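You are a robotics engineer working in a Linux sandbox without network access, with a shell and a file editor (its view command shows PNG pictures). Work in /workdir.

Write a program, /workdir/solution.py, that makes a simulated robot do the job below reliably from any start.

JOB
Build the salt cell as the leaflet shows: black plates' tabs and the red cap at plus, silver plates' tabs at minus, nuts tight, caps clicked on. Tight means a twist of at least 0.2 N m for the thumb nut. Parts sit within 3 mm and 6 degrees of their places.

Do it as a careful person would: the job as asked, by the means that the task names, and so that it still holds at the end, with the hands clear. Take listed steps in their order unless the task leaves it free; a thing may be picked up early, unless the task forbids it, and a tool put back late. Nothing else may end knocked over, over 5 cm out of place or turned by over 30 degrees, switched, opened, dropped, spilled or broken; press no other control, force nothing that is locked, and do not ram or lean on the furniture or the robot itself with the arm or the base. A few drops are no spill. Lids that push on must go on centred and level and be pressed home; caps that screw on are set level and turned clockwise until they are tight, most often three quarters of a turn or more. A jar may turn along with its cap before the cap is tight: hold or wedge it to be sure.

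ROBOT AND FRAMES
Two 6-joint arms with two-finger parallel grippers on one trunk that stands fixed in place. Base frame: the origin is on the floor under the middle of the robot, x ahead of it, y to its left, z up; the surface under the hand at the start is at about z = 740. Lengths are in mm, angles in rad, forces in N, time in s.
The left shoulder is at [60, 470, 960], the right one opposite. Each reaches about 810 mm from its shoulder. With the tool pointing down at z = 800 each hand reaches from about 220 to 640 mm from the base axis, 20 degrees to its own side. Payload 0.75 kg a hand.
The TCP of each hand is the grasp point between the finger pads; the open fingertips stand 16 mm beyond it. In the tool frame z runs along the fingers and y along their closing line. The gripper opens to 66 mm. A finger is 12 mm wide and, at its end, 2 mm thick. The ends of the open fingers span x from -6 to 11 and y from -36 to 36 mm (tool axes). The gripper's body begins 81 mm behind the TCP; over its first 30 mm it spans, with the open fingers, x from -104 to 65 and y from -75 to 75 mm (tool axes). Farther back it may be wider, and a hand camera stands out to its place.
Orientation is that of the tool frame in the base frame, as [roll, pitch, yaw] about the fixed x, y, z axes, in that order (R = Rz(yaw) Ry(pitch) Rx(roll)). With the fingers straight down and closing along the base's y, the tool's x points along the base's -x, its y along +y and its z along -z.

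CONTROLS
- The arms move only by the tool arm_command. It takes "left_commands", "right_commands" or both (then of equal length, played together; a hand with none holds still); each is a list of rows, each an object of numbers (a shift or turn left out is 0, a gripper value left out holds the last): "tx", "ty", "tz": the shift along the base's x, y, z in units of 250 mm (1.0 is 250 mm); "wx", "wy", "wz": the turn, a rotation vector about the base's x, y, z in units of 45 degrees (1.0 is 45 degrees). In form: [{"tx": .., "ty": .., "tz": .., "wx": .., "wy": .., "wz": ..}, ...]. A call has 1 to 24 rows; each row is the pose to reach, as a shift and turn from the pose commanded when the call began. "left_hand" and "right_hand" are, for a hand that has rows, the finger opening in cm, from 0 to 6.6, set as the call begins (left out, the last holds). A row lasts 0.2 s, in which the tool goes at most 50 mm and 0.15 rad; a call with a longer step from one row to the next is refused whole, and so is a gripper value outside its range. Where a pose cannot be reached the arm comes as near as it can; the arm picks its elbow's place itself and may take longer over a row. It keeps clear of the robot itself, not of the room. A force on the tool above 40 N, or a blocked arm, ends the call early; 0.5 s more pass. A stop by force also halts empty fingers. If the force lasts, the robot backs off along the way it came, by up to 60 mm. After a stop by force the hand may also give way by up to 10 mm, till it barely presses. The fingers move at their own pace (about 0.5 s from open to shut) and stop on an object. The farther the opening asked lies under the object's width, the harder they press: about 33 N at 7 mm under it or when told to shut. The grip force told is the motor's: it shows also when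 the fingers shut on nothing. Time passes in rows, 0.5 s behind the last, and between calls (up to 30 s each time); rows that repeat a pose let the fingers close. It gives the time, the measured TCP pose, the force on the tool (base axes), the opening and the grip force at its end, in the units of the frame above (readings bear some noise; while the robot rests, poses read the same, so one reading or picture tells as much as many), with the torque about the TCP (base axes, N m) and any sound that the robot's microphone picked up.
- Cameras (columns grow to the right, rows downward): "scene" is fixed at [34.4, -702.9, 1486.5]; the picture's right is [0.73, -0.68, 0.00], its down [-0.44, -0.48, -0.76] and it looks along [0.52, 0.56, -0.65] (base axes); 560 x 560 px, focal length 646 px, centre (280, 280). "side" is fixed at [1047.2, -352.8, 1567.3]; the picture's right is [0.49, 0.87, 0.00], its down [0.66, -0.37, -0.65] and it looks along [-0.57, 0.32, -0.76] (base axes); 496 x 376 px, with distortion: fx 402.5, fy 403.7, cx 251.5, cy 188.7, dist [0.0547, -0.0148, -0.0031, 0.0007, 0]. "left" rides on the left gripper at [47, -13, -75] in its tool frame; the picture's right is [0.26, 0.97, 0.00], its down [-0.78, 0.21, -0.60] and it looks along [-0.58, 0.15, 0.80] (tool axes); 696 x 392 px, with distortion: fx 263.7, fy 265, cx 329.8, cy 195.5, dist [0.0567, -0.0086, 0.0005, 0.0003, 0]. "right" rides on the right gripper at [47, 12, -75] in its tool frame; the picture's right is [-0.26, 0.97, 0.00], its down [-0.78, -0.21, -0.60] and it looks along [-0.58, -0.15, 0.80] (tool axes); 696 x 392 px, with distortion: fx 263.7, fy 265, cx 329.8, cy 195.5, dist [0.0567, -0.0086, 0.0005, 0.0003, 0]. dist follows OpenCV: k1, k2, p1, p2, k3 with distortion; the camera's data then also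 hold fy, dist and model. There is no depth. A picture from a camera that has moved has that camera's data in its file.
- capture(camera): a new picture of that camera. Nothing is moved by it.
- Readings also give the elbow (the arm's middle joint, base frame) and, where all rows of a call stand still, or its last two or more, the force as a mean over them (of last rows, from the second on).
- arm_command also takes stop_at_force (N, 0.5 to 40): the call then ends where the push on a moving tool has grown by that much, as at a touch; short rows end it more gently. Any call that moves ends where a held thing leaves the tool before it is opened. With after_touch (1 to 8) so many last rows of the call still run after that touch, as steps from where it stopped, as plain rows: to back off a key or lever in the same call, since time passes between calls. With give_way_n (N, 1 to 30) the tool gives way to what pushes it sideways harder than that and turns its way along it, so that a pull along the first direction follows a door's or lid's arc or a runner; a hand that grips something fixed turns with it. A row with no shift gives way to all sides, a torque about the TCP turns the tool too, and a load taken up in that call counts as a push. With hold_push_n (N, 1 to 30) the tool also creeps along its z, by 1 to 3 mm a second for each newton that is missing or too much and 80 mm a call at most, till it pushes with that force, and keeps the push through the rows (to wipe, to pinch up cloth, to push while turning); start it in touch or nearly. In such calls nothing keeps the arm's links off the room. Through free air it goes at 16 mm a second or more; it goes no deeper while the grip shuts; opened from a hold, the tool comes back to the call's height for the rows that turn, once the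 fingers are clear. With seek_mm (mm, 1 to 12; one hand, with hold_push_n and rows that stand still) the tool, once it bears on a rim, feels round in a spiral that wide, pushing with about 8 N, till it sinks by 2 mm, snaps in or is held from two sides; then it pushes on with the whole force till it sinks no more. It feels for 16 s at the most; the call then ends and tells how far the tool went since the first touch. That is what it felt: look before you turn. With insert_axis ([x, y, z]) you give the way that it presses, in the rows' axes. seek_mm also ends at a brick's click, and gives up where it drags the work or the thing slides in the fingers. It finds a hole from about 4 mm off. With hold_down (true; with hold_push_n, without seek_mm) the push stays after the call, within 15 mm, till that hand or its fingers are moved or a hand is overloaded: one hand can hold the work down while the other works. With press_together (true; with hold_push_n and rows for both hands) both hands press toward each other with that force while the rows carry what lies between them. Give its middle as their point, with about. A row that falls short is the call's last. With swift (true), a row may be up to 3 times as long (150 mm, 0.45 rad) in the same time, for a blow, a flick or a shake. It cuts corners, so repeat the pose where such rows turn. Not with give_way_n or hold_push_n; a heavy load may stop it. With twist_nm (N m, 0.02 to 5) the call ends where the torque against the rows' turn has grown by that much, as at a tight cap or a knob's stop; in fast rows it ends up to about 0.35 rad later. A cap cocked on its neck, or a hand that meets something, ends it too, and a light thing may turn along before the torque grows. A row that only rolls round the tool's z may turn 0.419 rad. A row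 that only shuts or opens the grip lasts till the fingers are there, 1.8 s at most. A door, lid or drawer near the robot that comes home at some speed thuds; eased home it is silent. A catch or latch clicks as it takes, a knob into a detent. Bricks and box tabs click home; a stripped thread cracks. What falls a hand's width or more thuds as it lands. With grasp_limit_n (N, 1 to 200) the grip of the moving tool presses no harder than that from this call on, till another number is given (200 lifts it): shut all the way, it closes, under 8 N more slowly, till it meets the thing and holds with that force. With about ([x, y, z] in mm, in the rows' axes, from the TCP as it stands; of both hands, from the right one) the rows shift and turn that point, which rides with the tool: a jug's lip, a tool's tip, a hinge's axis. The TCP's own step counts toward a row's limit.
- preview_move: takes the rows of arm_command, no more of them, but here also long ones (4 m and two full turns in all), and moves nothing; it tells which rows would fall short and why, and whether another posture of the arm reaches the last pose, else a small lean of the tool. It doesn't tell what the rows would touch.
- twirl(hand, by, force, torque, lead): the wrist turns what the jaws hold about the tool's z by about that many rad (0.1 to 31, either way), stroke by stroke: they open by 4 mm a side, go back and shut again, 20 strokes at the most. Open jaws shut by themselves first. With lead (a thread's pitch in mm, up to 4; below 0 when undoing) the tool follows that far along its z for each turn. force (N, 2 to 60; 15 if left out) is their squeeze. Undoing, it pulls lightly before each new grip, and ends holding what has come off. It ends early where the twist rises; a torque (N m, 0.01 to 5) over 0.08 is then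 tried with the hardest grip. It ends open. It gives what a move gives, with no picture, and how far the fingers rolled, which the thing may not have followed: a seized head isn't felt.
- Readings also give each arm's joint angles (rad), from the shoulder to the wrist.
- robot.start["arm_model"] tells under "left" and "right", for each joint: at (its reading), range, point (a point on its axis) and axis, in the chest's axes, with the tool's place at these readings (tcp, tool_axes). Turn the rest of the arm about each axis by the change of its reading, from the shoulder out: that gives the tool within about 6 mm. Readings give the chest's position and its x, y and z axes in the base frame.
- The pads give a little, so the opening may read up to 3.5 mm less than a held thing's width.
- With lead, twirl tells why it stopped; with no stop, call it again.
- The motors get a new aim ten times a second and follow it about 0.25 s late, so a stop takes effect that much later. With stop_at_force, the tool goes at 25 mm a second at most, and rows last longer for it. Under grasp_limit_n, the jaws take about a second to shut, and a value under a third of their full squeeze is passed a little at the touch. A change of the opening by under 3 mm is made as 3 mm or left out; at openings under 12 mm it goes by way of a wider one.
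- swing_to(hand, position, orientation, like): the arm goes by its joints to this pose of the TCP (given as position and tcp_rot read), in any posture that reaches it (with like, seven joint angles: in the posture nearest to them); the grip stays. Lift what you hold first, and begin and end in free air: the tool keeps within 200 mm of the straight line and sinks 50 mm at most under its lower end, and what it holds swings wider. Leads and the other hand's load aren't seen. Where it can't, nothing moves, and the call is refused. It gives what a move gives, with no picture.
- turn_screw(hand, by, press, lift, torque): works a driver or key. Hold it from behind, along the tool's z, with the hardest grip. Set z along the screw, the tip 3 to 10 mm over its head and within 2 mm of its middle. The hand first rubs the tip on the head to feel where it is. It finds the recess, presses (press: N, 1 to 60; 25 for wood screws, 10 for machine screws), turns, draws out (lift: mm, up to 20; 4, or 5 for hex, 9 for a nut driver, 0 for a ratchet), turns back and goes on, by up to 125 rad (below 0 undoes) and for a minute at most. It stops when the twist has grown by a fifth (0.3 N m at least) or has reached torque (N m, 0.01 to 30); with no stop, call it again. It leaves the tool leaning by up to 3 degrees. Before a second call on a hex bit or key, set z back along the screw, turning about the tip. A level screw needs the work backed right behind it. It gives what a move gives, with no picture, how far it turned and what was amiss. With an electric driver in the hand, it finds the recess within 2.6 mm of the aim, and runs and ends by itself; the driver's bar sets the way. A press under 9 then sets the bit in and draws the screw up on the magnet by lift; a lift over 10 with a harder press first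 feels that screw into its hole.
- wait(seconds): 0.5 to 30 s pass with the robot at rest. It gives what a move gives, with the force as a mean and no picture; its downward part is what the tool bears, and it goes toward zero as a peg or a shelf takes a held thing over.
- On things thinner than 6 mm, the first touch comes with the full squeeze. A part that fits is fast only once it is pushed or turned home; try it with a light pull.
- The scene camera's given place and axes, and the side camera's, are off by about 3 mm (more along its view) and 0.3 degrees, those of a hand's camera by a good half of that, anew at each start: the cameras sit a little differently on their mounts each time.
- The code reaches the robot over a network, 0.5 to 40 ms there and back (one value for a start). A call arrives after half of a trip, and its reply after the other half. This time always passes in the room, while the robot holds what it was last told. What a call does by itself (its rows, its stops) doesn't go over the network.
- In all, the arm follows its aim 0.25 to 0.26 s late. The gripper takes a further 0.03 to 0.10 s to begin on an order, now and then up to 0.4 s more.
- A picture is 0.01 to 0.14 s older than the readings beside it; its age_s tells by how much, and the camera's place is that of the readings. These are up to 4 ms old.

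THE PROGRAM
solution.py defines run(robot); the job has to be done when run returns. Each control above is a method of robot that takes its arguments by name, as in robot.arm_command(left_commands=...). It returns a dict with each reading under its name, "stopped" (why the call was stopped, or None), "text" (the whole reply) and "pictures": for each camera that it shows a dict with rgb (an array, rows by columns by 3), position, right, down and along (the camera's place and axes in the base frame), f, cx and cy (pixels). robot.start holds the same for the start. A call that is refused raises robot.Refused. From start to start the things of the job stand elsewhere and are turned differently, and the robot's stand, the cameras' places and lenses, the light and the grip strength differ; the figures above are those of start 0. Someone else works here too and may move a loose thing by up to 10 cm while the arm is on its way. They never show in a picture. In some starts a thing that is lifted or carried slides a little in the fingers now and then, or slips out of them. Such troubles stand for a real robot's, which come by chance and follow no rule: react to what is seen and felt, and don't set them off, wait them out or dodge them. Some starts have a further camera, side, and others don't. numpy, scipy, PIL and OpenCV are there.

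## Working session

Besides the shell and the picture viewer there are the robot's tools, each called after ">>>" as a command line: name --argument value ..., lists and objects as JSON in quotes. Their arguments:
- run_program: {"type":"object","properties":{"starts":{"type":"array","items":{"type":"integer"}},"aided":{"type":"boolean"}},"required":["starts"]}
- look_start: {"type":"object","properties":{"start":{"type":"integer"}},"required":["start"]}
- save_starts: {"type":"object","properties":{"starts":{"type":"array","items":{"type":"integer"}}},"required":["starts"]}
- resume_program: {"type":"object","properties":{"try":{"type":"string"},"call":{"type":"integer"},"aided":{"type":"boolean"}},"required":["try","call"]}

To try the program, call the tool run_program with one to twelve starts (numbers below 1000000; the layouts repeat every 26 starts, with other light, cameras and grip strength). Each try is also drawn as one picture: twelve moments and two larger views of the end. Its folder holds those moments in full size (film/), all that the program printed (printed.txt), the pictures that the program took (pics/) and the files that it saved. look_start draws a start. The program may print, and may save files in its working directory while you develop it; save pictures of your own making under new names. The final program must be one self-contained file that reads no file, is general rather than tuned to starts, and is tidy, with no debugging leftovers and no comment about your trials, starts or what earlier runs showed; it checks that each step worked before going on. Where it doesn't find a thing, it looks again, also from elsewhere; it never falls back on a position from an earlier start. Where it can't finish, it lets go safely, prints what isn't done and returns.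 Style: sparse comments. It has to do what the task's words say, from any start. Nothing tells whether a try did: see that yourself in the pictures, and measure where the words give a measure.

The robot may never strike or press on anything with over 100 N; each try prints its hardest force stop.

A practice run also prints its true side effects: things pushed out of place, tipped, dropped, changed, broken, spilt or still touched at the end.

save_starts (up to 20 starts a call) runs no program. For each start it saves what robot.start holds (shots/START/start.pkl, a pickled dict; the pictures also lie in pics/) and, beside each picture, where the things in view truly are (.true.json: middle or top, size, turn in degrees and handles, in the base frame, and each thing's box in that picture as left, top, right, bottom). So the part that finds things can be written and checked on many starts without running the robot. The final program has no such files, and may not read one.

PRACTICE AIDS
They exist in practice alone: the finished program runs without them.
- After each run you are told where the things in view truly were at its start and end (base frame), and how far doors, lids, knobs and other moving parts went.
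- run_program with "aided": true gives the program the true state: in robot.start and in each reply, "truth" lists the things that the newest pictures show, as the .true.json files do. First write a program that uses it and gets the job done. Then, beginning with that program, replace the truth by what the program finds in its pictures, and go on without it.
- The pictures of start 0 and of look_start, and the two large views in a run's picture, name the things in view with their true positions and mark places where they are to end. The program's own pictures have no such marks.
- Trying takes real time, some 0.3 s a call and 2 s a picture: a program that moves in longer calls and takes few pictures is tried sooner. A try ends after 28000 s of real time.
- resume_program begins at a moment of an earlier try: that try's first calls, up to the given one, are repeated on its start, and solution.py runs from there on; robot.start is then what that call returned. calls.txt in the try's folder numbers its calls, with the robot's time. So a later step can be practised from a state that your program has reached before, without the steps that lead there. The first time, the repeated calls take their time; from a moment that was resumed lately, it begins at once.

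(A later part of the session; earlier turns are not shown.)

```bash
cd /workdir/dev; cat src/e_arm.py src/e_arm2.py
```

```text
# ---------------------------------------------------------------- arms

ELBOW = np.array([59.55, 0, 300])
UPPER, FORE, HAND = norm(ELBOW), 300.0, 199.8
CRANK = np.arctan2(ELBOW[0], ELBOW[2])
JOINT_READINGS = [0, 1, 3, 4, 5, 6]
JOINT_SIGNS = {'left': np.array([-1, 1, 1, -1, 1, -1]), 'right': np.ones(6)}
JOINT_LOW = np.array([-3.0, -1.7, 0.44, -2.95, 0.15, -3.02])
JOINT_HIGH = np.array([3.0, 1.17, 3.0, 2.95, 2.15, 3.02])
ROW_KEYS = ('tx', 'ty', 'tz', 'wx', 'wy', 'wz')
ROW_UNITS = np.array([250, 250, 250, 45 * DEG, 45 * DEG, 45 * DEG])


def forward(q):
    """The tool's pose from the shoulder, and its twist per unit of each joint."""
    R0 = rot_z(q[0])
    R1 = R0 @ rot_y(q[1])
    R2 = R1 @ rot_y(q[2])
    R3 = R2 @ rot_z(q[3])
    R5 = R3 @ rot_y(q[4]) @ rot_z(q[5])
    elbow = R1 @ ELBOW
    wrist = elbow + R2[:, 2] * FORE
    tcp = wrist + R5[:, 2] * HAND
    axes = np.array([UP, R0[:, 1], R0[:, 1], R2[:, 2], R3[:, 1], R5[:, 2]])
    levers = tcp - np.array([0 * UP, 0 * UP, elbow, wrist, wrist, wrist])
    return frame(tcp, R5), np.c_[np.cross(axes, levers), axes].T


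def inverse(pose):
    """Joint angles for a pose from the shoulder; out of reach, the arm is stretched toward it."""
    wrist = pose[:3, 3] - pose[:3, 2] * HAND
    bend = np.arccos(np.clip((wrist @ wrist - UPPER ** 2 - FORE ** 2) / (2 * UPPER * FORE), -1, 1))
    lean = np.arctan2(norm(wrist[:2]), wrist[2]) - np.arctan2(FORE * np.sin(bend), UPPER + FORE * np.cos(bend))
    return with_wrist([heading(wrist), lean - CRANK, bend + CRANK], pose[:3, :3])


def with_wrist(q, R):
    """The first three of these joints, and a wrist that gives the tool the axes R."""
    M = (rot_z(q[0]) @ rot_y(q[1] + q[2])).T @ R
    return np.array([*q[:3], np.arctan2(M[1, 2], M[0, 2]), np.arccos(np.clip(M[2, 2], -1, 1)), np.arctan2(M[2, 1], -M[2, 0])])


def reachable(q):
    return bool(np.all((JOINT_LOW < q) & (q < JOINT_HIGH)))


def loads(q):
    """A measure of the torque that the arm's weight puts on each joint."""
    elbow, wrist = UPPER * np.sin(q[1] + CRANK), FORE * np.sin(q[1] + q[2])
    across = np.cos(q[1] + q[2]) * np.cos(q[3]) * np.sin(q[4]) + np.sin(q[1] + q[2]) * np.cos(q[4])
    roll = -np.sin(q[1] + q[2]) * np.sin(q[3]) * np.sin(q[4])
    pitch = np.sin(q[1] + q[2]) * np.cos(q[3]) * np.cos(q[4]) + np.cos(q[1] + q[2]) * np.sin(q[4])
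    return np.array([0, 3 * elbow + 2 * wrist + 100 * across, 2 * wrist + 100 * across, 100 * roll, 100 * pitch, 0]) / 300


def pointing(azimuth, tilt, roll=0.0):
    """Tool axes: fingers down, leaning by `tilt` toward `azimuth`. At a roll of pi the camera is on top."""
    return rot_z(azimuth) @ rot_y(np.pi - tilt) @ rot_z(roll)


def between(A, B, count):
    twist = twist_between(A, B)
    return [twisted(A, twist * (k + 1) / count) for k in range(count)]


def pose_of_camera(picture):
    axes = np.array([picture['right'], picture['down'], picture['along']]).T
    return frame(picture['position'], Rotation.from_matrix(axes).as_matrix())


class Arm:
    """One arm, steered in joint space: its aim leads each joint by that joint's sag and friction."""

    SAG = np.array([0, -6.4, -2.7, -23, -20, 0]) * 1e-3
    FRICTION = np.array([2.7, 7, 6.5, 4.7, 4.7, 4.2]) * 1e-3
    FRICTION_PER_LOAD = np.array([0, 3.8, 0, 0, 0, 0]) * 1e-3
    SLACK = np.array([0.5, 0.7, 0.7, 0.3, 0.3, 0.3]) * 1e-3
    # Errors of the readings: joint offsets, give under load, the shoulder's twist, and a passing twist of the tool.
    OFFSETS, GIVE, STAND, PASSING = slice(0, 6), slice(6, 12), slice(12, 18), slice(18, 24)
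    ERROR_SIZES = np.r_[np.array([10, 10, 10, 40, 45, 50, 0, 1.5, 3, 6, 6, 0]) * 1e-3,
                        8, 6, 3, 0.005, 0.005, 0.002, 0.3, 0.3, 0.3, 0.0012, 0.0012, 0.0012]

    def __init__(self, robot, world, side):
        self.robot, self.world, self.side = robot, world, side
        start = robot.start
        self.shoulder = np.add(start['chest position'], start['arm_model'][side]['point'][1])
        self.errors = np.zeros(24)
        self.slots = None
        world.enrol(self, np.diag(self.ERROR_SIZES ** 2))
        self.reply, self.q = start, self.joints(start)
        self.way = np.zeros(6)
        self.aim = self.aim_for(self.q, self.way)
        self.pose = self.tool(self.q)
        mount = inv(shifted(forward(self.q)[0], self.shoulder)) @ pose_of_camera(start['pictures'][side])
        self.camera = world.enrol(Thing(side, mount, self), spread(1.7, 0.2))
        self.sample_view = View(start['pictures'][side], self.camera.pose, mount, 66)
        self.white = None

    def joints(self, reply):
        """The joint readings, which are coarse, refined by the pose that is read beside them."""
        q = np.array(reply[self.side + '_joint angles'])[JOINT_READINGS] * JOINT_SIGNS[self.side]
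        R = Rotation.from_euler('xyz', reply[self.side + '_tcp_rot']).as_matrix()
        T, J = forward(q)
        weight = np.array([0.007, 0.007, 0.007, 1, 1, 1])
        miss = twist_between(T, frame(reply[self.side + '_position'] - self.shoulder, R))
        return q + np.linalg.lstsq(np.r_[J * weight[:, None], np.eye(6)], np.r_[miss * weight, np.zeros(6)])[0]

    @property
    def opening(self):
        return self.reply[self.side + '_gripper_width']

    def tool(self, q):
        """Where the tool truly is at these joint readings."""
        e = self.errors
        T = forward(q + e[self.OFFSETS] + e[self.GIVE] * loads(q))[0]
        return twisted(twisted(frame(self.shoulder), e[self.STAND]) @ T, e[self.PASSING])

    def solve(self, pose):
        """The joint readings at which the tool truly has this pose."""
        e = self.errors
        q = inverse(inv(twisted(frame(self.shoulder), e[self.STAND])) @ twisted(pose, -e[self.PASSING]))
        q = q - e[self.OFFSETS]
        return q - e[self.GIVE] * loads(q - e[self.GIVE] * loads(q))

    def slopes(self, size):
        T, J = forward(self.q + self.errors[self.OFFSETS])
        stand = np.eye(6)
        stand[:3, 3:] = np.cross(np.eye(3), T[:3, 3]).T
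        H = np.zeros((6, size))
        H[:, self.slots] = np.c_[J, J * loads(self.q), stand, np.eye(6)]
        return H

    def correct(self, change):
        self.errors += change
        self.pose = self.tool(self.q)

    def aim_for(self, q, way):
        load = loads(q)
        return q + self.SAG * load + way * (self.FRICTION + self.FRICTION_PER_LOAD * abs(load))

    def send(self, aims, opening=None, **options):
        """Plays joint aims as rows. Tells why the robot stopped, if it did."""
        rows = []
        for before, aim in zip([self.aim] + aims, aims):
            step = twist_between(forward(before)[0], forward(aim)[0])
            rows += list(np.linspace(before, aim, int(max(norm(step[:3]) / 47, norm(step[3:]) / 0.14)) + 2)[1:])
        if opening is not None:
            options[self.side + '_hand'] = float(np.clip(opening, 0, 66)) / 10
        for first in range(0, len(rows), 24):
            start = forward(self.aim)[0]
            commands = [dict(zip(ROW_KEYS, (twist_between(start, forward(aim)[0]) / ROW_UNITS).tolist()))
                        for aim in rows[first:first + 24]]
            self.reply = self.robot.arm_command(**{self.side + '_commands': commands}, **options)
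            self.aim = rows[first:first + 24][-1]
            stopped = self.reply['stopped'] or next((key for key in self.reply if 'out of reach' in key), None)
            if stopped:
                return stopped
        return None

    def follow(self, path, opening=None, pause=0, touch=False, **options):
        """Leads the joints along a path, after `pause` rows for the fingers. Without a touch it learns from its miss."""
        aims, q, way = [self.aim] * pause, self.q, self.way
        for number, target in enumerate(path):
            moves = ((target - q) * way > 0) | (abs(target - q) > self.SLACK)
            way = np.where(moves, np.sign(target - q), way)
            if number == 0 and (way != self.way).any():
                aims.append(self.aim_for(q, way))
            q = np.where(moves, target, q)
            aims.append(self.aim_for(q, way))
        stopped = self.send(aims + aims[-1:], opening, **options)
        self.way = way
        self.arrive(stopped)
        if len(path) and not (stopped or touch):
            miss = norm(forward(q)[1] @ (self.q - q) * TWIST_SCALE)
            self.aim = self.aim + (self.q - q) * (0.2 if miss < 7 else 0.7)
        return stopped

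    def arrive(self, stopped=None):
        q = self.joints(self.reply)
        if stopped:
            self.aim, self.way = q, np.zeros(6)
        kept = np.exp(-norm(q - self.q) / 0.25)
        J = forward(q)[1] * np.minimum(0.4 * abs(q - self.q) + 1e-4, 0.2e-3)
        passing = slice(self.slots.start + self.PASSING.start, self.slots.stop)
        self.world.reset(passing, (1 - kept ** 2) * np.diag(self.ERROR_SIZES[self.PASSING] ** 2) + J @ J.T, kept)
        self.errors[self.PASSING] *= kept
        self.q, self.pose = q, self.tool(q)

    def line(self, start, end, step=25.0):
        twist = twist_between(start, end)
        count = int(max(norm(twist[:3]), 250 * norm(twist[3:])) / step) + 1
        return [self.solve(pose) for pose in between(start, end, count)]

    def capture(self):
        picture = self.robot.capture(camera=self.side)['pictures'][self.side]
        view = View(picture, self.camera.pose, self.camera.seat, self.opening)
        if self.white is None:
            self.white = view.table_colour()
        view.balance(self.white)
        return view


# ---------------------------------------------------------------- moving clear of things

def shell(x, y, z, step):
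    """Points on the faces of a box."""
    grid = np.stack(np.meshgrid(*[np.linspace(a, b, int((b - a) / step) + 2) for a, b in (x, y, z)], indexing='ij'), -1)
    skin = np.ones(grid.shape[:3], bool)
    skin[1:-1, 1:-1, 1:-1] = False
    return grid[skin]


HOUSING = np.concatenate([shell((-22, 22), (-74, 74), (-98, -72), 8), shell((-105, -30), (-23, 23), (-138, -90), 10),
                          shell((30, 63), (3, 21), (-92, -70), 9), shell((-30, 30), (-22, 22), (-140, -92), 10),
                          shell((-30, 30), (-32, 32), (-215, -140), 16)])
FINGER = np.concatenate([*np.linspace(FINGER_TIP, FINGER_WAIST, 11),
                         shell((-22, 22), (4, 25), (-48, -30), 8), shell((-29, 29), (2, 28), (-72, -48), 9)])
PLINTH = box('jet', (-300, 170), (-800, 800), (TABLE, 845))
LEAFLET_BEHIND, LEAFLET_SIDE, LEAFLET_LEAN = 125, 330, 0.25  # the room behind the cell that is left to the leaflet
HOVER = 32
HOME = (0, -0.1, 2.1, 0, 1.0)
Vantage = namedtuple('Vantage', 'cost hand pose')


def cost_of(choice):
    return choice.cost


class Hand(Arm):
    """An arm that plans its way among the known things."""

    @property
    def load(self):
        return next((thing for thing in self.world.things if thing.carrier is self), None)

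    def outer_points(self, poses, opening, load=None):
        """Points on the hand, and on a load, for each tool pose."""
        parts = [HOUSING * [1, -np.sign(self.shoulder[1]), 1]]
        parts += [(FINGER + [0, opening / 2, 0]) * [1, side, 1] for side in SIDES]
        if load is not None:
            parts += [carry(load.seat, shell(*zip(solid.lo, solid.hi), 9)) for solid in load.solids]
        poses = np.asarray(poses)
        return np.concatenate(parts) @ poses[:, :3, :3].transpose(0, 2, 1) + poses[:, None, :3, 3]

    def room(self, poses, opening, load=None, spare=()):
        """For each tool pose, the gap between the hand and the nearest thing, up to 25 mm."""
        points = self.outer_points(poses, opening, load)
        gaps = np.minimum(points[..., 2] - TABLE, PLINTH.distance(points))
        gaps[:, len(HOUSING):] += 10 * (load is None)  # fingers may come down to the table
        lowest, highest = points.min((0, 1)), points.max((0, 1))
        for thing in self.world.things:
            if not isinstance(thing.carrier, Arm) and thing not in spare:
                corners = carry(thing.pose, thing.corners)
                low, high = corners.min(0) - 28, corners.max(0) + 28
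                if np.all((low < highest) & (high > lowest)):
                    near = np.all((points > low) & (points < high), -1)
                    local = carry(inv(thing.pose), points[near])
                    gaps[near] = np.min([gaps[near]] + [solid.distance(local) for solid in thing.solids], 0)
        gaps[:, :len(HOUSING)] -= 3
        return np.minimum(gaps.min(1), 25)

    def strain(self, pose):
        """How awkward a tool pose is for the joints; infinite where they cannot take it."""
        q = self.solve(pose)
        over = [(1.2 - q[2]) / 0.2, (0.58 - q[4]) / 0.1, (abs(q[3]) - 2.0) / 0.4, (abs(q[5]) - 2.6) / 0.15, (q[1] - 1.0) / 0.1]
        return np.sum(np.maximum(over, 0) ** 2) if reachable(q) else np.inf

    def ascent(self, pose, height, pull):
        """Joint path from a pose: straight up at first, then on to a height, drawn in toward the shoulder."""
        inward = unit((self.shoulder - pose[:3, 3]) * [1, 1, 0])
        rise = max(height - pose[2, 3], 0)
        knee = shifted(pose, min(rise, 25) * UP)
        for more in range(0, 100, 5):
            top = shifted(pose, rise * UP + (pull + more) * inward)
            if self.solve(top)[2] > 0.7:
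                break
        return [self.solve(pose)] + self.line(pose, knee, 30)[:bool(rise)] + self.line(knee, top, 40)[:9 * (rise > 25 or pull + more > 0)]

    def crossings(self, a, b):
        """Joint paths from a to b. Those that keep a load level come first."""
        A, B = forward(a)[0], forward(b)[0]
        shift = norm((A - B)[:3, 3])
        if self.load:
            change = B[:3, :3] @ A[:3, :3].T
            yaw = np.arctan2(change[1, 0] - change[0, 1], change[0, 0] + change[1, 1])
            rest = vector_of(rot_z(-yaw) @ change)
            for turn in (yaw, yaw - np.copysign(2 * np.pi, yaw)):
                shares = np.linspace(0, 1, int(max(shift / 38, np.hypot(turn, norm(rest)) / 0.13)) + 2)
                yield [with_wrist(a + (b - a) * k, rot_z(turn * k) @ rot_of(rest * k) @ A[:3, :3]) for k in shares]
        yield list(np.linspace(a, b, int(max(shift / 42, abs(b - a).max() / 0.13)) + 2))

    def passes(self, path, opening, gap):
        path = np.array(path)
        if not reachable(path[1:-1]) or len(path) > 1 and abs(np.diff(path, axis=0)).max() > 0.6:
            return False
        poses = [self.tool(q) for q in np.r_[path, (path[1:] + path[:-1]) / 2]]
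        return self.room(poses, opening, self.load).min() >= gap

    def nears_leaflet(self, poses, opening, load=None):
        cell = self.world.cell
        if cell is None:
            return False
        x, y, z = (self.outer_points(poses, opening, load) - cell.place).T
        return np.any((abs(y) < LEAFLET_SIDE) & (x > LEAFLET_BEHIND + LEAFLET_LEAN * z))

    def route(self, goal, opening):
        """Joint path up, across and down to a pose, or None."""
        needed = np.minimum(self.room([self.pose, goal], opening, self.load) - 1.5, 6)
        for choice in range(3):
            for pull, height in [(pull, height) for pull in (0, 60, 130) for height in (0, 800, 835, 870, 910, 960)]:
                up, down = self.ascent(self.pose, height, pull), self.ascent(goal, height, pull)
                for across in list(self.crossings(up[-1], down[-1]))[choice:choice + 1]:
                    if (self.passes(across, opening, 16 if len(across) > 2 else min(needed))
                            and not self.nears_leaflet([self.tool(q) for q in across], opening, self.load)
                            and self.passes(up, opening, needed[0]) and self.passes(down, opening, needed[1])):
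                        return up[1:] + across[1:] + down[-2::-1]
        return None

    def move(self, path, opening=None, **options):
        """Follows a path and notices a load that is gone."""
        stopped = self.follow(path, opening, **options)
        load = self.load
        if load and opening is None and (self.opening < PARTS[load.kind].width - 7 or 'left the tool' in (stopped or '')):
            raise Lost(f'the {load.kind} slipped out of the fingers', load)
        return stopped

    def go(self, pose, step=25.0, **options):
        path = self.line(self.pose, pose, step)
        if not reachable(np.array(path[-1])):
            raise Trouble('out of reach')
        return self.move(path, **options)

    def travel(self, goal, opening=None):
        for _ in range(3):
            path = self.route(goal, max(self.opening, opening or 0)) if reachable(self.solve(goal)) else None
            if path is None:
                raise Trouble('no clear way')
            if not self.move(path, opening):
                return
        raise Trouble('the arm is held up')

    def park(self):
        q = np.r_[HOME, self.q[5]]
        if abs(q - self.q).max() > 0.1:
            self.travel(self.tool(q))

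    def vantage(self, spot, roll, distance=300):
        """The cost and the pose of looking down on a spot as steeply as the arm allows."""
        options = []
        for tilt, more in product(range(0, 56, 7), (1, 1.3)):
            R = pointing(heading(spot - self.shoulder), tilt * DEG, roll)
            ray = R @ rot_y(-20 * DEG) @ UP
            pose = frame(spot - ray * distance * more - R @ self.camera.seat[:3, 3], R)
            cost = self.strain(pose) + 8 * ray[:2] @ ray[:2] + 5 * (more - 1)
            if cost < np.inf and (pose[2, 3] < TABLE + distance * 0.45 or pose[0, 3] < PLINTH.hi[0] + 50
                                  or self.nears_leaflet([pose], 66)):
                cost = np.inf
            options.append(Vantage(cost, self, pose))
        return min(options, key=cost_of)

    def grip(self, opening):
        self.follow([], opening, pause=2)

    def look(self):
        """Takes a picture and learns from it. A load that has slid in the fingers is sought more widely."""
        view, load = self.capture(), self.load
        if load:
            self.world.blur(load, spread(0.25, np.multiply(0.4, PARTS[load.kind].play)))
        self.world.observe(self.camera, view)
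        if load and load.match < 0.6:
            self.world.blur(load, spread(3, np.multiply(5, PARTS[load.kind].play)))
            self.world.observe(self.camera, view)
        return view
```

```bash
cd /workdir/dev; cat src/f_find.py src/g_plan.py
```

```text
# ---------------------------------------------------------------- finding things

REACH = 745
ODD = 2.3
STEP = 1.5
GRID = np.stack(np.meshgrid(np.arange(140, 880, STEP), np.arange(-820, 720, STEP), [TABLE], indexing='ij'), -1)[:, :, 0]
WITHIN_REACH = (np.hypot(GRID[..., 0] - 60, abs(GRID[..., 1]) - 470) < REACH) & (GRID[..., 0] > 215)
SPOTS = GRID[::14, ::14][WITHIN_REACH[::14, ::14]]
RACKED = ('black plate', 'silver plate', 'bar')
Find = namedtuple('Find', 'share pose')


@cache
def stencils(kind, yaw):
    """For each height of a kind's main colour: a filter that rewards its face and punishes what lies around it."""
    faces = [s for s in SHAPES[kind] if s.material == SHAPES[kind][0].material and s.edges]
    if 'cap' in kind:
        faces = [box('jet', (-CAP_RADIUS, CAP_RADIUS), (-CAP_LENGTH / 2, CAP_LENGTH / 2), (0, CAP_RADIUS))]
    half = int(max(norm(np.maximum(abs(s.lo), abs(s.hi))[:2]) for s in faces) / STEP) + 6
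    spots = np.stack(np.meshgrid(*[np.arange(-half, half + 1) * STEP] * 2, [0], indexing='ij'), -1)[:, :, 0] @ rot_z(yaw)
    gaps = [s.distance(spots + s.middle * UP) for s in faces]
    outside = np.min(gaps, 0)
    filters = []
    for top in sorted({s.hi[2] for s in faces}):
        gap = np.min([g for g, s in zip(gaps, faces) if s.hi[2] == top], 0)
        face, around = gap < 0, (outside > 1) & (gap < 7)
        hole = np.any([norm(spots[..., :2] - (x, y), axis=-1) < r - 0.5 for x, y, r in faces[0].holes] or [gap > 999], 0)
        face &= ~hole
        weights = face / face.sum() - around / around.sum()
        if kind == 'ring':
            weights = (weights + face / face.sum() - hole / hole.sum()) / 2
        filters.append((top, weights.astype(np.float32)))
    return filters


def candidates(view, kind, level):
    """Scores and poses at which the picture's colours look like this kind, the best first."""
    features = colour_features(view.image)
    yaws = [0] if kind in ('ring', 'nut') else np.arange(0, 180 if kind == 'bar' or 'cap' in kind else 360, 7.5) * DEG
    rows, columns = np.nonzero(norm(GRID - view.camera[:3, 3], axis=-1) < 520)
    window = np.s_[rows.min():rows.max(), columns.min():columns.max()]
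    grid, maps, scores = GRID[window], {}, []
    for top, _ in stencils(kind, 0):
        pixels = view.pixels(grid + (level - TABLE + top) * UP)
        seen = view.sample(features, pixels)
        like = seen @ [-1, 1, 1] if kind == 'ring' else np.exp(-strangeness(seen, SHAPES[kind][0].material) ** 2 / 8)
        maps[top] = (like * view.visible(pixels)).astype(np.float32)
    for yaw in yaws:
        scores.append(np.mean([cv2.filter2D(maps[top], -1, weights) for top, weights in stencils(kind, yaw)], 0))
    best, turn = np.max(scores, 0) * (WITHIN_REACH[window] & view.covers(grid)), np.argmax(scores, 0)
    peaks = np.argwhere((best == cv2.dilate(best, np.ones((11, 11)))) & (best > 0.25))
    peaks = sorted(map(tuple, peaks), key=lambda peak: -best[peak])
    return [(best[peak], resting(kind, *grid[peak][:2], yaws[turn[peak]], level)) for peak in peaks]


def settled(view, kind, pose):
    """A plate or the bar is sought at a rack's height. With no wood beside it, it lies on the table."""
    beside = [(side * (SHAPES[kind][0].hi[0] + gap), y, -4) for side in SIDES for gap in (4, 9) for y in range(-40, 41, 10)]
    if kind not in RACKED or view.oddness(carry(pose, beside), 'wood') < 2.5:
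        return pose
    ray = pose[:3, 3] - view.camera[:3, 3]
    return shifted(pose, ray * (TABLE - pose[2, 3]) / ray[2])


def flip(kind):
    return frame(CAP_LENGTH * UP, rot_y(np.pi)) if 'cap' in kind else frame(R=rot_z(np.pi))


def try_way(view, kind, pose, others):
    """Fits one thing alone. Gives the share of its edges that are found, and its pose."""
    basis = np.zeros((len(others) + 2, 6, 6))
    basis[1] = np.kron(np.eye(2), pose[:3, :3]) @ np.sqrt(lying(kind, 2, 4))
    unknowns, _, sought, found = view.fit([(SHAPES[kind], pose), *[(other.solids, other.pose) for other in others]], basis)
    whole = len(view.model_edges([(SHAPES[kind], pose)], masked=False)[0])
    return Find(found[0] / max(sought[0], 0.95 * whole, 12), twisted(pose, basis[1] @ unknowns))


def try_out(view, kind, pose, others):
    ways = [pose, pose @ flip(kind)][:1 if kind in ('ring', 'nut', 'bar') else 2]
    return max((try_way(view, kind, way, others) for way in ways), key=lambda find: find.share)


def clearance(things, points):
    """How far each point lies beside the nearest of these things."""
    gaps = np.full(np.shape(points)[:-1], 99.0)
    for thing in things:
        middle = carry(thing.pose, (thing.low + thing.high) / 2)
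        local = carry(inv(thing.pose), np.multiply(points, [1, 1, 0]) + middle * UP)
        gaps = np.minimum(gaps, box('wood', *zip(thing.low, thing.high)).distance(local))
    return gaps


class Scout:
    """Finds the things, and with them the arms' errors."""

    def __init__(self, robot):
        self.robot, self.world = robot, World()
        self.hands = [Hand(robot, self.world, side) for side in ('right', 'left')]
        self.active = self.hands[0]
        self.interest = np.ones(len(SPOTS))  # how much another look at each spot is worth
        self.patience = np.ones(len(SPOTS))  # how much a doubtful find there adds to that

    def nearest(self, spot):
        return min(self.hands, key=lambda hand: norm(spot - hand.shoulder))

    def engage(self, hand):
        for other in self.hands:
            if other is not hand:
                other.park()
        self.active = hand

    def missing(self, kind):
        return (1 if kind == 'cell' else PARTS[kind].count) - sum(thing.kind == kind for thing in self.world.things)

    def detect(self, hand, view, kind):
        world, main = self.world, SHAPES[kind][0]
        for score, pose in candidates(view, kind, TABLE + RACK_TOP * (kind in RACKED))[:4 + 2 * PARTS[kind].count]:
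            others = [thing for thing in world.things if thing.kind not in ('rack', 'jig') and thing.carrier is not hand]
            odd = view.oddness(carry(pose, np.linspace(main.lo, main.hi, 22)[3:-3]), main.material)
            if self.missing(kind) and clearance(others, pose[:3, 3]) > main.hi[0] - 4 and odd < ODD:
                near = [thing for thing in others if clearance([thing], pose[:3, 3]) < 90]
                share, pose = try_out(view, kind, settled(view, kind, pose), near)
                DETECT(kind, score, share, pose, odd)
                if share > 0.85:
                    world.discover(kind, pose, lying(kind, 2.5, 2.5), hand.camera)
                elif score > 0.42 or share > 0.6:
                    self.follow_up(pose, main.hi[1] + 25)

    def find_cell(self, hand, view):
        world = self.world
        for score, pose in candidates(view, 'cell', TABLE)[:2]:
            world.add('cell', pose, lying('cell', 0.5, 0.2), world.discover('jig', pose, lying('jig', 6, 4), hand.camera))
            if world.observe(hand.camera, view, 0.8, 4):
                return
            world.things.clear()
            self.follow_up(pose, 120)

    def follow_up(self, pose, radius):
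        around = norm(SPOTS - pose[:3, 3], axis=1) < radius
        self.interest += around * self.patience * 150 / max(around.sum(), 1)
        self.patience[around] *= 0.5

    def scan(self, vantage, kinds, least=0.55, tries=1):
        """Looks from a vantage, drops what isn't there and adds what is new. Tells whether known things fitted."""
        hand, world = vantage.hand, self.world
        self.engage(hand)
        hand.travel(vantage.pose, 66)
        view = hand.capture()
        self.interest *= np.where(view.covers(SPOTS), 0.3, 1)
        if not world.cell:
            return self.find_cell(hand, view)
        fitted = world.observe(hand.camera, view, least, tries)
        SCAN(self, hand, view, fitted)
        if fitted or tries == 1:
            for thing in world.things[2:]:
                if thing.carrier is None and thing.sought > 15 and thing.match < 0.3:
                    world.things.remove(thing)
            for kind in filter(self.missing, kinds):
                self.detect(hand, view, kind)
        return fitted

    def search(self, kinds):
        """Looks about, from the most promising vantage each time, till none of these kinds is missing."""
        chance = np.random.default_rng(0)
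        for _ in range(30):
            if not any(map(self.missing, kinds)):
                return
            options = []
            for spot in chance.choice(SPOTS, 14, p=self.interest ** 2 / (self.interest ** 2).sum()):
                for hand, roll in product({self.nearest(spot), self.nearest(spot + self.active.shoulder * [0, 0.3, 0])}, (0, -1.4, 1.4, -2.6, 2.6)):
                    cost, _, pose = hand.vantage(spot, roll)
                    gain = self.interest[hand.sample_view.covers(SPOTS, pose @ hand.camera.seat)].sum() + 1e-9
                    effort = 1 + cost / 8 + abs(hand.solve(pose) - hand.q).max() / 8 + (hand is not self.active)
                    options.append(Vantage(effort / gain, hand, pose))
            self.scan(min(options, key=cost_of), kinds)
        if any(map(self.missing, kinds)):
            raise Trouble('not found: ' + ', '.join(filter(self.missing, kinds)))

    def survey(self):
        self.interest = np.exp(-abs(SPOTS[:, 1]) / 200) * SPOTS[:, 0]
        self.search(['cell'])
        self.interest = np.exp(-(SPOTS[:, 1] / 700) ** 2)
        for hand in self.hands:
            fits = 0
            for roll in (1.3, 0, 2.6, 0.7, 2.0, -1.0):
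                if fits < 3:
                    vantage = hand.vantage(self.world.cell.place + [0, 20, 0], -roll * np.sign(hand.shoulder[1]))
                    fits += self.scan(vantage, PARTS, 0.75, 15)
            if fits < 2:
                raise Trouble(f'the {hand.side} camera does not make out the cell')
        self.search(PARTS)
        self.add_racks()

    def add_racks(self):
        """A rack lies under each row of three."""
        racked = [thing for thing in self.world.things if thing.kind in RACKED and thing.place[2] > TABLE + 5]
        while racked:
            row = [thing for thing in racked if norm(thing.place - racked[0].place) < 2.3 * RACK_PITCH]
            middle = np.mean([thing.place for thing in row], 0)
            self.world.add('rack', frame((*middle[:2], TABLE), row[0].pose[:3, :3]), lying('rack', 1, 1))
            racked = [thing for thing in racked if thing not in row]

    def study(self, cap):
        """Looks closely at a cap, from two sides, to tell its mouth from its crown."""
        hand, votes = self.nearest(cap.place), 0.0
        vantages = sorted((hand.vantage(cap.place, roll, 170) for roll in np.arange(-2.8, 3, 0.7)), key=cost_of)
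        self.engage(hand)
        for vantage in vantages[:2]:
            hand.travel(vantage.pose, 66)
            view = hand.look()
            others = [thing for thing in self.world.things if thing is not cap and clearance([thing], cap.place) < 60]
            ways = [try_way(view, cap.kind, pose, others) for pose in (cap.pose, cap.pose @ flip(cap.kind))]
            LOG('study', cap.kind, [round(way.share, 2) for way in ways], round(cap.match, 2))
            SNAP(view, self.world, 'study')
            votes += ways[0].share - ways[1].share
        if votes < 0:
            self.world.put(cap, ways[1].pose, lying(cap.kind, 1.5, 3))


# ---------------------------------------------------------------- choosing grips

PAD = np.concatenate([np.linspace(a, b, 150) for a, b in (
    ((-17.8, 0, -30), (-2.7, 0, 16.4)), ((-2.7, 0, 16.4), (9.3, 0, 16.4)), ((9.3, 0, 16.4), (17.2, 0, -30)))])
TILTS = {np.pi: (12, 20, 28, 35, 39, 42), 0: (0, 12, 22, 30, 36, 41, 45, 49)}  # with the camera on top, and underneath
Grip = namedtuple('Grip', 'cost seat tilt exact')
Leg = namedtuple('Leg', 'cost hand part turn seat berth', defaults=[None] * 5)


def twins(kind, pose):
    """The turns about the upright that leave a part as it is."""
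    step = PARTS[kind].symmetry if abs(pose[2, 2]) > 0.7 else 360
    return [frame(R=rot_z(a * DEG)) for a in range(0, 360, step)]


@cache
def grips(kind, level):
    """The ways to hold a kind that rests at this height: pinched along its x, with the tool leaning along its y.

    Only with the camera on top is the view good enough for exact work. A long part reaches farther when it is held
    near its end, and a plate also when the tool cants to one side.
    """
    facts, rest = PARTS[kind], resting(kind, 0, 0, 0, level)
    sides = (1,) if len(twins(kind, rest)) > 1 else (-1, 1) if 'cap' in kind else (1, -1)
    ends = (1, 1.17, 1.55) if facts.spot[1] else (1,)
    found = []
    for side, end, roll in product(sides, ends, TILTS):
        spot = carry(rest, np.multiply(facts.spot, [1, side * end, 1]))
        for tilt, cant in product(TILTS[roll], (0, -4.5, 4.5)):
            if cant and not ('plate' in kind and tilt > 35 and level > TABLE):
                continue
            R = rot_y(cant * DEG) @ pointing(side * np.pi / 2, tilt * DEG, roll)
            bite = min(facts.bite + abs(R[2, 1]) * facts.width / 2, spot[2] - TABLE - 0.3)
            middle = PAD[np.nonzero(np.diff(PAD @ R[2] < (PAD @ R[2]).min() + bite))[0]].mean(0)
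            cost = ((tilt - 33) / 20) ** 2 + 2 * (end - 1) + 2 * bool(cant)
            found.append(Grip(cost, inv(frame(spot - R @ middle, R)) @ rest, tilt, (roll > 0) != ('cap' in kind)))
    return sorted(found, key=cost_of)


class Approach:
    """Tool poses to come down on from `rise` above. What they cost is worked out in full only when asked for."""

    def __init__(self, hand, poses, opening, rise, spare):
        self.hand, self.opening, self.spare = hand, opening, spare
        self.columns = [[shifted(pose, h * UP) for h in np.linspace(0, rise, int(rise / 30) + 2)] for pose in poses]
        self.costs = np.array([hand.strain(pose) for pose in poses])
        self.rolls = np.array([hand.solve(pose)[5] for pose in poses])
        self.settled = np.zeros(len(poses), bool)

    def settle(self, index):
        if not self.settled[index]:
            column = self.columns[index]
            gap = self.hand.room(column, self.opening, spare=self.spare).min()
            self.costs[index] = max(self.costs[index], self.hand.strain(column[-1]) - 2, np.inf if gap < 1 else 0)
            self.costs[index] += (max(8 - gap, 0) / 3) ** 2 + 3 * self.hand.nears_leaflet(column, self.opening)
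            self.settled[index] = True


class Errand:
    """Taking a kind of part to one of several berths."""

    def __init__(self, kind, berths, rise=HOVER, spare=(), exact=False):
        self.kind, self.berths, self.rise, self.spare, self.exact = kind, berths, rise, list(spare), exact
        self.endings = {}

    def leg(self, hands, part, pose=None, spare=()):
        """The cheapest way to do it in one go, from where the part lies or from `pose`."""
        pose = part.pose if pose is None else pose
        turns, opening = twins(self.kind, pose), PARTS[self.kind].opening
        level = max(round(carry(pose, part.corners)[:, 2].min()), TABLE)
        best = Leg(np.inf)
        for hand in hands:
            if max(norm((place[:3, 3] - hand.shoulder)[:2]) for place in (pose, self.berths[0])) > REACH + 50:
                continue
            for grip in grips(self.kind, level):
                if grip.cost >= best.cost or self.exact and not grip.exact:
                    continue
                key = hand, grip.seat.round(3).tobytes()
                if key not in self.endings:
                    poses = [berth @ inv(grip.seat) for berth in self.berths]
                    self.endings[key] = Approach(hand, poses, opening, self.rise, self.spare + [part])
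                end = self.endings[key]
                if grip.cost + end.costs.min() >= best.cost:
                    continue
                start = Approach(hand, [pose @ turn @ inv(grip.seat) for turn in turns], opening, HOVER, [part, *spare])
                winding = 0.3 * abs(start.rolls[:, None] - end.rolls) + 0.1 * abs(start.rolls[:, None] - hand.q[5])
                while True:
                    costs = grip.cost + start.costs[:, None] + end.costs + winding
                    i, j = np.unravel_index(costs.argmin(), costs.shape)
                    if costs[i, j] >= best.cost:
                        break
                    if start.settled[i] and end.settled[j]:
                        best = Leg(costs[i, j], hand, part, turns[i], grip.seat, self.berths[j])
                    start.settle(i)
                    end.settle(j)
        return best


def free_places(hands, part, obstacles, movable=()):
    """Some well spread poses for a part on the table within these hands' reach, the most promising first.

    The first hand is the one that takes the part from there.
    """
    turns = twins(part.kind, resting(part.kind, 0, 0, 0, TABLE))
    poses = np.array([resting(part.kind, x, y, yaw * DEG, TABLE) for x in range(270, 520, 20)
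                      for y in range(-560, 400, 20) for yaw in range(0, 360 // len(turns), 15)])
    costs = norm(poses[:, :3, 3] - part.place, axis=1) / 500
    for hand, tilt in zip(hands, (39, 20)):
        seat = next(grip.seat for grip in grips(part.kind, TABLE + 10) if grip.tilt == tilt)
        wrists = np.array([carry(turn @ inv(seat), -HAND * UP) for turn in turns])
        wrists = wrists @ poses[:, :3, :3].transpose(0, 2, 1) + poses[:, None, :3, 3]
        stretch = np.maximum(abs(norm(wrists - hand.shoulder, axis=-1) - 400) - 110, 0) / 35
        costs += (stretch ** 2 + (np.maximum(PLINTH.hi[0] + 40 - wrists[..., 0], 0) / 12) ** 2).min(1)
    poses, costs = poses[costs < 25], costs[costs < 25]
    rim = shell(*zip(part.low, part.high), 16) @ poses[:, :3, :3].transpose(0, 2, 1) + poses[:, None, :3, 3]
    gaps = clearance(obstacles, rim).min(1)
    costs += np.where(gaps < 10, np.inf, (np.maximum(45 - gaps, 0) / 22) ** 2)
    costs += [len(in_the_way(pose, movable)) for pose in poses]
    places = []
    while len(places) < 30 and (costs < np.inf).any():
        places.append(poses[costs.argmin()])
        costs[norm((poses - places[-1])[:, :3, [0, 3]] * [90, 1], axis=(1, 2)) < 38] = np.inf
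    return places


def in_the_way(site, parts):
    """The parts that lie where a plate is to be passed on, or where the hand comes down behind it."""
    return [part for part in parts
            if SHAPES['site'][0].distance((part.place - site[:3, 3]) @ site[:3, :3] * [1, 1, 0]) < part.high[0] + 3]
```

```bash
cd /workdir/dev; cat src/h_task.py src/i_build.py; echo ------; cat devlib.py devrun.py xh2.py off.py s8.py x14.py
```

```text
# ---------------------------------------------------------------- handling parts

FAIR = 5  # for a leg that costs less than this, no better one is sought
SMALL = ('ring', 'nut', 'red cap', 'black cap')
Relay = namedtuple('Relay', 'cost part place', defaults=[None] * 2)


class Fitter(Scout):
    """Picks parts up and puts them down."""

    def __init__(self, robot):
        super().__init__(robot)
        self.site = []  # the room that is kept free around the bar while plates are passed on

    def pick(self, leg):
        hand, part, facts = leg.hand, leg.part, PARTS[leg.part.kind]

        def over(height):
            return shifted(part.pose @ leg.turn @ inv(leg.seat), height * UP)

        self.engage(hand)
        hand.travel(over(HOVER), facts.opening)
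        for _ in range(3):
            hand.look()
            if part.match < 0.5:
                raise Lost(f'the {part.kind} is not where it was', part)
            if norm(twist_between(hand.pose, over(HOVER))[:2]) < 6:
                break
            hand.go(over(HOVER))
        hand.move([hand.solve(over(height)) for height in (22, 14, 9, 5, 1)], touch=True)
        hand.grip(0)
        if abs(hand.opening - facts.width) > 4:
            hand.grip(facts.opening)
            hand.go(over(HOVER))
            raise Lost(f'the {part.kind} was missed', part)
        seat = inv(hand.pose) @ part.pose @ leg.turn
        R = rot_of(np.cross(seat[:3, 0], leg.seat[:3, 0])) @ seat[:3, :3]
        spot = carry(inv(leg.seat), leg.seat[:3, 3] * 0 + [0, 0, 12])
        spot[0] = 0
        self.world.put(part, hand.pose @ frame(carry(seat, spot) * [1, 0, 1] - R @ spot, R),
                       spread(1, np.multiply(1.5, facts.play)), hand)
        hand.go(shifted(hand.pose, HOVER * UP), step=16)

    def release(self, hand, rest, doubt, carrier=None):
        part = hand.load
        hand.grip(PARTS[part.kind].opening)
        self.world.put(part, rest, doubt, carrier)

    def set_down(self, leg):
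        hand, part = leg.hand, leg.part

        def over(height):
            return shifted(leg.berth @ inv(part.seat), height * UP)

        hand.travel(over(HOVER))
        hand.look()
        hand.move([hand.solve(over(height)) for height in (22, 14, 9, 5, 2)], touch=True)
        slip = twist_between(leg.berth, part.pose) * [1, 1, 0, 0, 0, 1]
        self.release(hand, twisted(leg.berth, slip), lying(part.kind, 2.0, 2.0))
        hand.go(shifted(hand.pose, HOVER * UP), step=16)
        hand.look()

    def shift(self, part, place, spare=()):
        berths = [place @ turn for turn in twins(part.kind, place)]
        leg = Errand(part.kind, berths, spare=spare).leg(self.hands, part)
        if leg.cost < np.inf:
            self.pick(leg)
            self.set_down(leg)
        return leg.cost < np.inf

    def obstacles(self, *but):
        return [thing for thing in self.world.things + self.site if thing not in but]

    def clear_away(self, part):
        """Moves a part to a free place nearby."""
        places = free_places([self.nearest(part.place)], part, self.obstacles(part))
        if not any(self.shift(part, place) for place in places[:8]):
            raise Trouble(f'a {part.kind} is in the way')

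    def relay(self, errand, part):
        """The best place to set a part down on its way. A plate, hard to pinch on the table, is laid on the bar."""
        small = [thing for kind in SMALL for thing in self.world.loose(kind)] * ('plate' in part.kind)
        spare = small + self.world.loose('bar') * ('plate' in part.kind)
        if 'plate' in part.kind:
            bar = spare[-1]
            places = [bar.pose @ turn for turn in twins('bar', bar.pose) if bar.place[2] < TABLE + 5]
            places += free_places(self.hands, part, self.obstacles(*spare, *self.site), small)
            places = [shifted(place, bar.high * UP) for place in places]
        else:
            hands = [self.nearest(errand.berths[0][:3, 3]), self.nearest(part.place)]
            places = free_places(hands, part, self.obstacles(part))
        found = []
        for place in places:
            cost = errand.leg(self.hands, part, place, spare).cost + len(in_the_way(place, small))
            if cost < np.inf:
                berths = [place @ turn for turn in twins(part.kind, place)]
                cost += Errand(part.kind, berths, spare=spare).leg(self.hands, part).cost
            if cost < np.inf:
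                found.append(Relay(cost + 4 * ('plate' in part.kind and not self.bar_under(place)), part, place))
                if len(found) > 7 or found[-1].cost < FAIR:
                    break
        return min(found, key=cost_of, default=Relay(np.inf))

    def bar_under(self, place):
        bar, = self.world.loose('bar')
        return norm(bar.place + bar.high * UP - place[:3, 3]) < 8 and abs(bar.pose[:3, 0] @ place[:3, 0]) > 0.99

    def pass_on(self, part, place):
        bar = self.world.loose('bar') * ('plate' in part.kind)
        if bar:
            self.site = [Thing('site', place)]
            for other in in_the_way(place, [thing for kind in SMALL for thing in self.world.loose(kind)]):
                self.clear_away(other)
            if not self.bar_under(place) and not self.shift(bar[0], shifted(place, -bar[0].high * UP)):
                raise Trouble('the bar cannot be laid under the plate')
            place = shifted(place, (bar[0].place - place[:3, 3]) * [1, 1, 0])
        if not self.shift(part, place, bar):
            raise Trouble(f'the {part.kind} cannot be passed on')

    def fetch(self, errand):
        """Gets a part into a grip that suits the errand, by way of the table if need be."""
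        for number in range(3):
            parts = sorted(self.world.loose(errand.kind), key=lambda part: norm(part.place - self.hands[0].shoulder))
            direct, relay = Leg(np.inf), Relay(np.inf)
            for part in parts:
                if direct.cost > FAIR:
                    direct = min(direct, errand.leg(self.hands, part), key=cost_of)
            for part in parts:
                if direct.cost > FAIR and relay.cost == np.inf:
                    relay = self.relay(errand, part)
            if direct.cost < relay.cost + 2 + 5 * number:
                self.pick(direct)
                return direct
            if relay.cost == np.inf:
                break
            self.pass_on(relay.part, relay.place)
        raise Trouble(f'no way was found to take a {errand.kind}')


# ---------------------------------------------------------------- the job

NOSE = 2 * DEG  # a plate comes down with its near hole first


def stack():
    """The leaflet's layers from the bottom up: each one's kind and its place in the cell's frame."""
    layers, level = [], BOSS_TOP
    for kind in ('black plate', 'silver plate') * 2:
        layers += [(kind, (0, 0, level))] + [('ring', (0, side * ROD_Y, level + 2)) for side in (1, -1)]
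        level += 10
    layers += [('black plate', (0, 0, level)), ('bar', (0, 0, level + 2))]
    return layers + [('nut', (0, side * ROD_Y, level + 10)) for side in (1, -1)]


class Builder(Fitter):
    def errand(self, kind, place, top):
        cell = self.world.cell
        berths = [cell.pose @ frame(place) @ turn for turn in twins(kind, frame())]
        below = [thing for thing in self.world.things if thing.carrier is cell and thing.kind not in ('nut', 'red cap', 'black cap')]
        return Errand(kind, berths, top - place[2] + 25, below, exact=True)

    def thread(self, leg, top):
        """Pokes at the tips till the held part's holes take them. Gives the tool's pose for a height over the tips."""
        hand, part, cell = leg.hand, leg.part, self.world.cell
        berth = inv(cell.pose) @ leg.berth
        holes = np.array([(x, y, 0) for x, y, _ in part.solids[0].holes] or [0 * UP])
        tips = carry(berth, holes) * [1, 1, 0] + top * UP
        aside = np.zeros(3)

        def over(height, nose=0.0):
            lean = frame(holes[0], rot_x(nose * (len(holes) > 1))) @ frame(-holes[0])
            return cell.pose @ shifted(berth, aside + (top - berth[2, 3] + height) * UP) @ lean @ inv(part.seat)

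        def offsets():
            return carry(inv(cell.pose) @ part.pose, holes) - tips

        hand.travel(over(22, NOSE))
        hand.look()
        for attempt in range(16):
            if attempt % 4 == 0:
                hand.go(over(10, NOSE), step=13)
                hand.look()
            hand.move([hand.solve(over(height, NOSE)) for height in (11, 7, 4, 1, -2, -5, -8)[attempt % 4 == 0:]], touch=True)
            felt = offsets()
            hand.look()
            seen = offsets()
            LOG('poke', attempt, felt.ravel(), seen.ravel(), aside[:2], round(part.match, 2))
            if np.all(seen[:, 2] < [-4, -1.8][:len(holes)]) and np.all(norm(seen[:, :2], axis=1) < 3):
                aside[:] = 0
                return over
            aside[:2] -= 0.4 * np.clip(seen[:, :2].mean(0), -3, 3)
            hand.go(over(8, NOSE), step=10)
        raise Trouble(f'the {part.kind} does not go on')

    def lay(self, kind, place):
        leg = self.fetch(self.errand(kind, place, ROD_TOP))
        hand, part, cell = leg.hand, leg.part, self.world.cell
        rest = inv(cell.pose) @ leg.berth
        over = self.thread(leg, ROD_TOP)
        for _ in range(3):
            hand.go(over(place[2] - ROD_TOP + 2), step=9, touch=True)
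            LOG('low', (part.place - carry(cell.pose, place)))
            if part.place[2] < carry(cell.pose, place)[2] + 7:
                break
            hand.look()
        clear = over(15)
        self.release(hand, cell.pose @ rest, spread([0.5, 0.5, 0.3], [0.1, 0.1, 0.4]), cell)
        hand.go(clear)
        hand.look()
        LOG('laid', kind, part.sought, round(part.match, 2), part.seat[:3, 3] - place)
------

import pickle, time
np.set_printoptions(precision=2,suppress=True,linewidth=170)
KIND={'anode plate':'black plate','cathode plate':'silver plate','clamp bar':'bar','spacer ring':'ring','thumb nut':'nut'}
def tpose(t):
    y=t['yaw']*DEG;c=np.array(t['centre'],float);c[2]=t['foot_top_z'][0]
    if 'plate' in t['name']:
        R=rot_z(y+np.pi/2);return frame(c-R[:,1]*10.9,R)
    return frame(c,rot_z(y-np.pi/2))
def draw(v,bodies,s=1.5,box=None):
    im=cv2.resize((v.rgb*np.where(v.free>0,1,.7)[...,None]).astype(np.uint8),None,fx=s,fy=s,interpolation=cv2.INTER_CUBIC)
    pts,px,n,g,m,o=v.model_edges(bodies)
    if len(px):
        off,w=v.picture_edges(px,n,m,np.full(len(px),3.));ok=(w*np.exp(-.5*off**2)).max(1)>.2
        for p,k in zip(px,ok): cv2.circle(im,tuple(np.round((p+.5)*s-.5).astype(int)),1,(0,255,0) if k else (255,0,255),-1)
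    if box is not None: im=im[int(box[1]*s):int(box[3]*s),int(box[0]*s):int(box[2]*s)]
    return im
def bodies_of(w): return [(t.solids,t.pose) for t in w.things]
def tw(t): return np.r_[t[:3],t[3:]/DEG]
def LOG(*a): print('   ',*a)
DETS=[]
def DETECT(kind,score,share,pose,odd=0): DETS.append((kind,score,share,pose,odd))
def SCAN(*a): pass
def SNAP(*a): pass

class Spy:
    def __init__(s,rb): s.rb=rb;s.start=rb.start;s.Refused=rb.Refused;s.log=[];s.n=0;s.truth=None
    def arm_command(s,**k):
        r=s.rb.arm_command(**k);s.n+=1;s.last=r
        if r['stopped']: print('  STOP',s.n,r['stopped'])
        for key in r:
            if 'reach' in key or 'sound' in key or 'heard' in key or 'micro' in key: print('  ',s.n,key,r[key])
        return r
    def capture(s,camera):
        r=s.rb.capture(camera=camera);s.n+=1;s.pic=r['pictures'][camera];s.truth=r.get('truth');return r
    def __getattr__(s,k): return getattr(s.rb,k)
NPIC=[0]
def snap(v,w,tag,s=1.5):
    NPIC[0]+=1
    cv2.imwrite('d%03d_%s.jpg'%(NPIC[0],tag),draw(v,bodies_of(w),s)[...,::-1],[1,92])
SNAP=snap
def raw(rb,cam,tag):
    NPIC[0]+=1;p=rb.capture(camera=cam)['pictures'][cam]
    cv2.imwrite('d%03d_%s.png'%(NPIC[0],tag),np.asarray(p['rgb'])[...,::-1]);return p
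def keep(name,w,*more):
    A=[m for m in w.members if isinstance(m,Arm)];R=[a.robot for a in A]
    for a in A: v=a.sample_view;a.lens=(*v.focal,*v.centre,v.lens)
    st=dict(doubt=w.doubt,members=[{k:(getattr(v,'side',getattr(v,'kind',None)) if k=='carrier' else {kk:vv for kk,vv in v.items() if kk not in('truth','pictures')} if k=='reply' else v) for k,v in m.__dict__.items() if k not in('robot','world','camera','solids','sample_view')} for m in w.members],things=[w.members.index(t) for t in w.things],more=more)
    pickle.dump(st,open(name+'.pkl','wb'));print('kept',name,'at call',R[0].n)
def restore(path,rb):
    st=pickle.load(open(path,'rb'));w=World();w.doubt=st['doubt'];arms={}
    for d in st['members']:
        if 'side' in d:
            m=Hand.__new__(Hand);m.__dict__.update(d);m.robot,m.world=rb,w;arms[m.side]=m
        else:
            m=Thing(d['kind'],d['seat']);m.slots=d['slots'];m.carrier=d['carrier']
        w.members.append(m)
    for m in w.members:
        if isinstance(m,Thing):
            m.carrier=arms.get(m.carrier) if m.carrier!='cell' else next(t for t in w.members if getattr(t,'kind','')=='cell')
            if m.kind in arms: arms[m.kind].camera=m
    w.things=[w.members[i] for i in st['things']]
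    for a in arms.values():
        if a.side+'_joint angles' in rb.start: a.reply=rb.start;a.arrive()
        a.sample_view=View(dict(zip(('f','fy','cx','cy','dist'),a.lens),rgb=np.zeros((392,696,3))),a.camera.pose,a.camera.seat,66) if hasattr(a,'lens') else None
    return w,arms
def resume(path,rb):
    w,arms=restore(path,rb);b=Builder.__new__(Builder);b.robot,b.world,b.hands,b.site=rb,w,[arms['right'],arms['left']],[]
    b.active=b.hands[0];b.interest=np.ones(len(SPOTS));b.patience=np.ones(len(SPOTS));return b

def near(w,kind,xy): return min((t for t in w.things if t.kind==kind),key=lambda t:norm(t.place[:2]-xy))
def pinch(R,height,clear=0.3):
    up=R.T@UP;tips=np.array([[-1.7,0,16.4],[8.5,0,16.4]]);low=tips[np.argmin(tips@up)]
    return low+up*(height-clear)
def F(a): return np.array(a.reply[a.side+'_contact_force'])
def servo(a,goal,tol=.6,n=6,tag='',look=True):
    for i in range(n):
        if look: v=a.look()
        G=goal();e=twist_between(a.pose,G);print('  ',tag,i,tw(e),F(a))
        if norm(e[:2])<tol and abs(e[2])<2: break
        a.follow([a.solve(G)])
    return v if look else None
def truth_of(rb,name,xy):
    ts=[t for t in rb.truth or [] if name in t['name']]
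    if ts: t=min(ts,key=lambda t:norm(np.array(t['centre'][:2])-xy));return {k:t[k] for k in t if k not in('box','name','size')}
from eng import *
import eng,sys,time
exec(open('/workdir/dev/devrun.py').read())
class RB: start={}
def load(path): return resume(path,RB())
exec(open('off.py').read())
b=load('/workdir/runs/028_start8/cal.pkl');w=b.world
for kind,s in(('red cap',1),('black cap',-1)):
    e=b.errand(kind,(s*POST_X,POST_Y,HEAD_TOP),POST_TOP);cap=w.loose(kind)[0]
    for h in b.hands:
        for g in grips(kind,740):
            if not g.exact: continue
            A=Approach(h,[x@inv(g.seat) for x in e.berths],34,e.rise,e.spare+[cap]);c0=A.costs.min()
            if c0<np.inf:
                [A.settle(i) for i in range(30)];i=A.costs.argmin();S=Approach(h,[cap.pose@inv(g.seat)],34,HOVER,[cap]);s0=S.costs[0];S.settle(0)
                print(kind,h.side,g.tilt,'end %.1f %.1f'%(c0,A.costs.min()),'start %.1f %.1f'%(s0,S.costs[0]),h.room(S.columns[0],34,spare=[cap]),h.solve(S.columns[0][0]))
KP=np.array([43,265,227,10,37,10.4])*1e3
def run(robot):
    rb=Spy(robot);b=resume('/workdir/runs/028_start8/cal.pkl',rb);w=b.world;cell=w.cell
    lk=Hand.look
    def look(h): v=lk(h);snap(v,w,'l',1);return v
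    Hand.look=look
    for kind,s in(('red cap',1),('black cap',-1)):
        place=(s*POST_X,POST_Y,HEAD_TOP)
        leg=b.fetch(b.errand(kind,place,POST_TOP));a,cap=leg.hand,leg.part
        print(a.side,a.opening,leg.cost,np.arccos(-leg.seat[2,2])/DEG)
        berth=inv(cell.pose)@leg.berth;aside=np.zeros(3)
        over=lambda h:cell.pose@shifted(berth,aside+(13+h)*UP)@inv(cap.seat)
        off=lambda:carry(inv(cell.pose),cap.place)-[place[0],place[1],71]
        a.travel(over(22));a.look();a.go(over(10));v=a.look();print(a.q)
        for i in range(8):
            a.move([a.solve(over(h)) for h in (11,7,4,1,-2,-5,-8)],touch=True);o=off();f=F(a);v=a.look()
            print(i,o,off(),f,round(cap.match,2),vector_of(cap.pose[:3,:3]@inv(leg.berth[:3,:3]))/DEG)
            if off()[2]<-3: break
            aside[:2]-=.4*np.clip(off()[:2],-3,3)
            a.go(over(8),step=10)
        keep(kind[:3],w)
        base=a.aim.copy();J=forward(a.q)[1]
        for f in (4,8,12,16,20,25,30):
            st=a.send([base+J[:3].T@(-f*UP)/KP]*3);a.arrive(st)
            print(f,off(),vector_of(cap.pose[:3,:3]@inv(leg.berth[:3,:3]))/DEG,F(a),a.reply[a.side+'_ft_torque'],(a.q-a.aim)*1000,J.T@np.r_[F(a),np.array(a.reply[a.side+'_ft_torque'])*1000]/1000)
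            if off()[2]<-11: break
        a.look();print(off(),a.reply['text'][-300:])
        a.send([base]*2);a.arrive();clear=shifted(a.pose,30*UP)
        b.release(a,cap.pose,spread(1,1),cell);a.go(clear);a.look();print(off(),cap.match)
```

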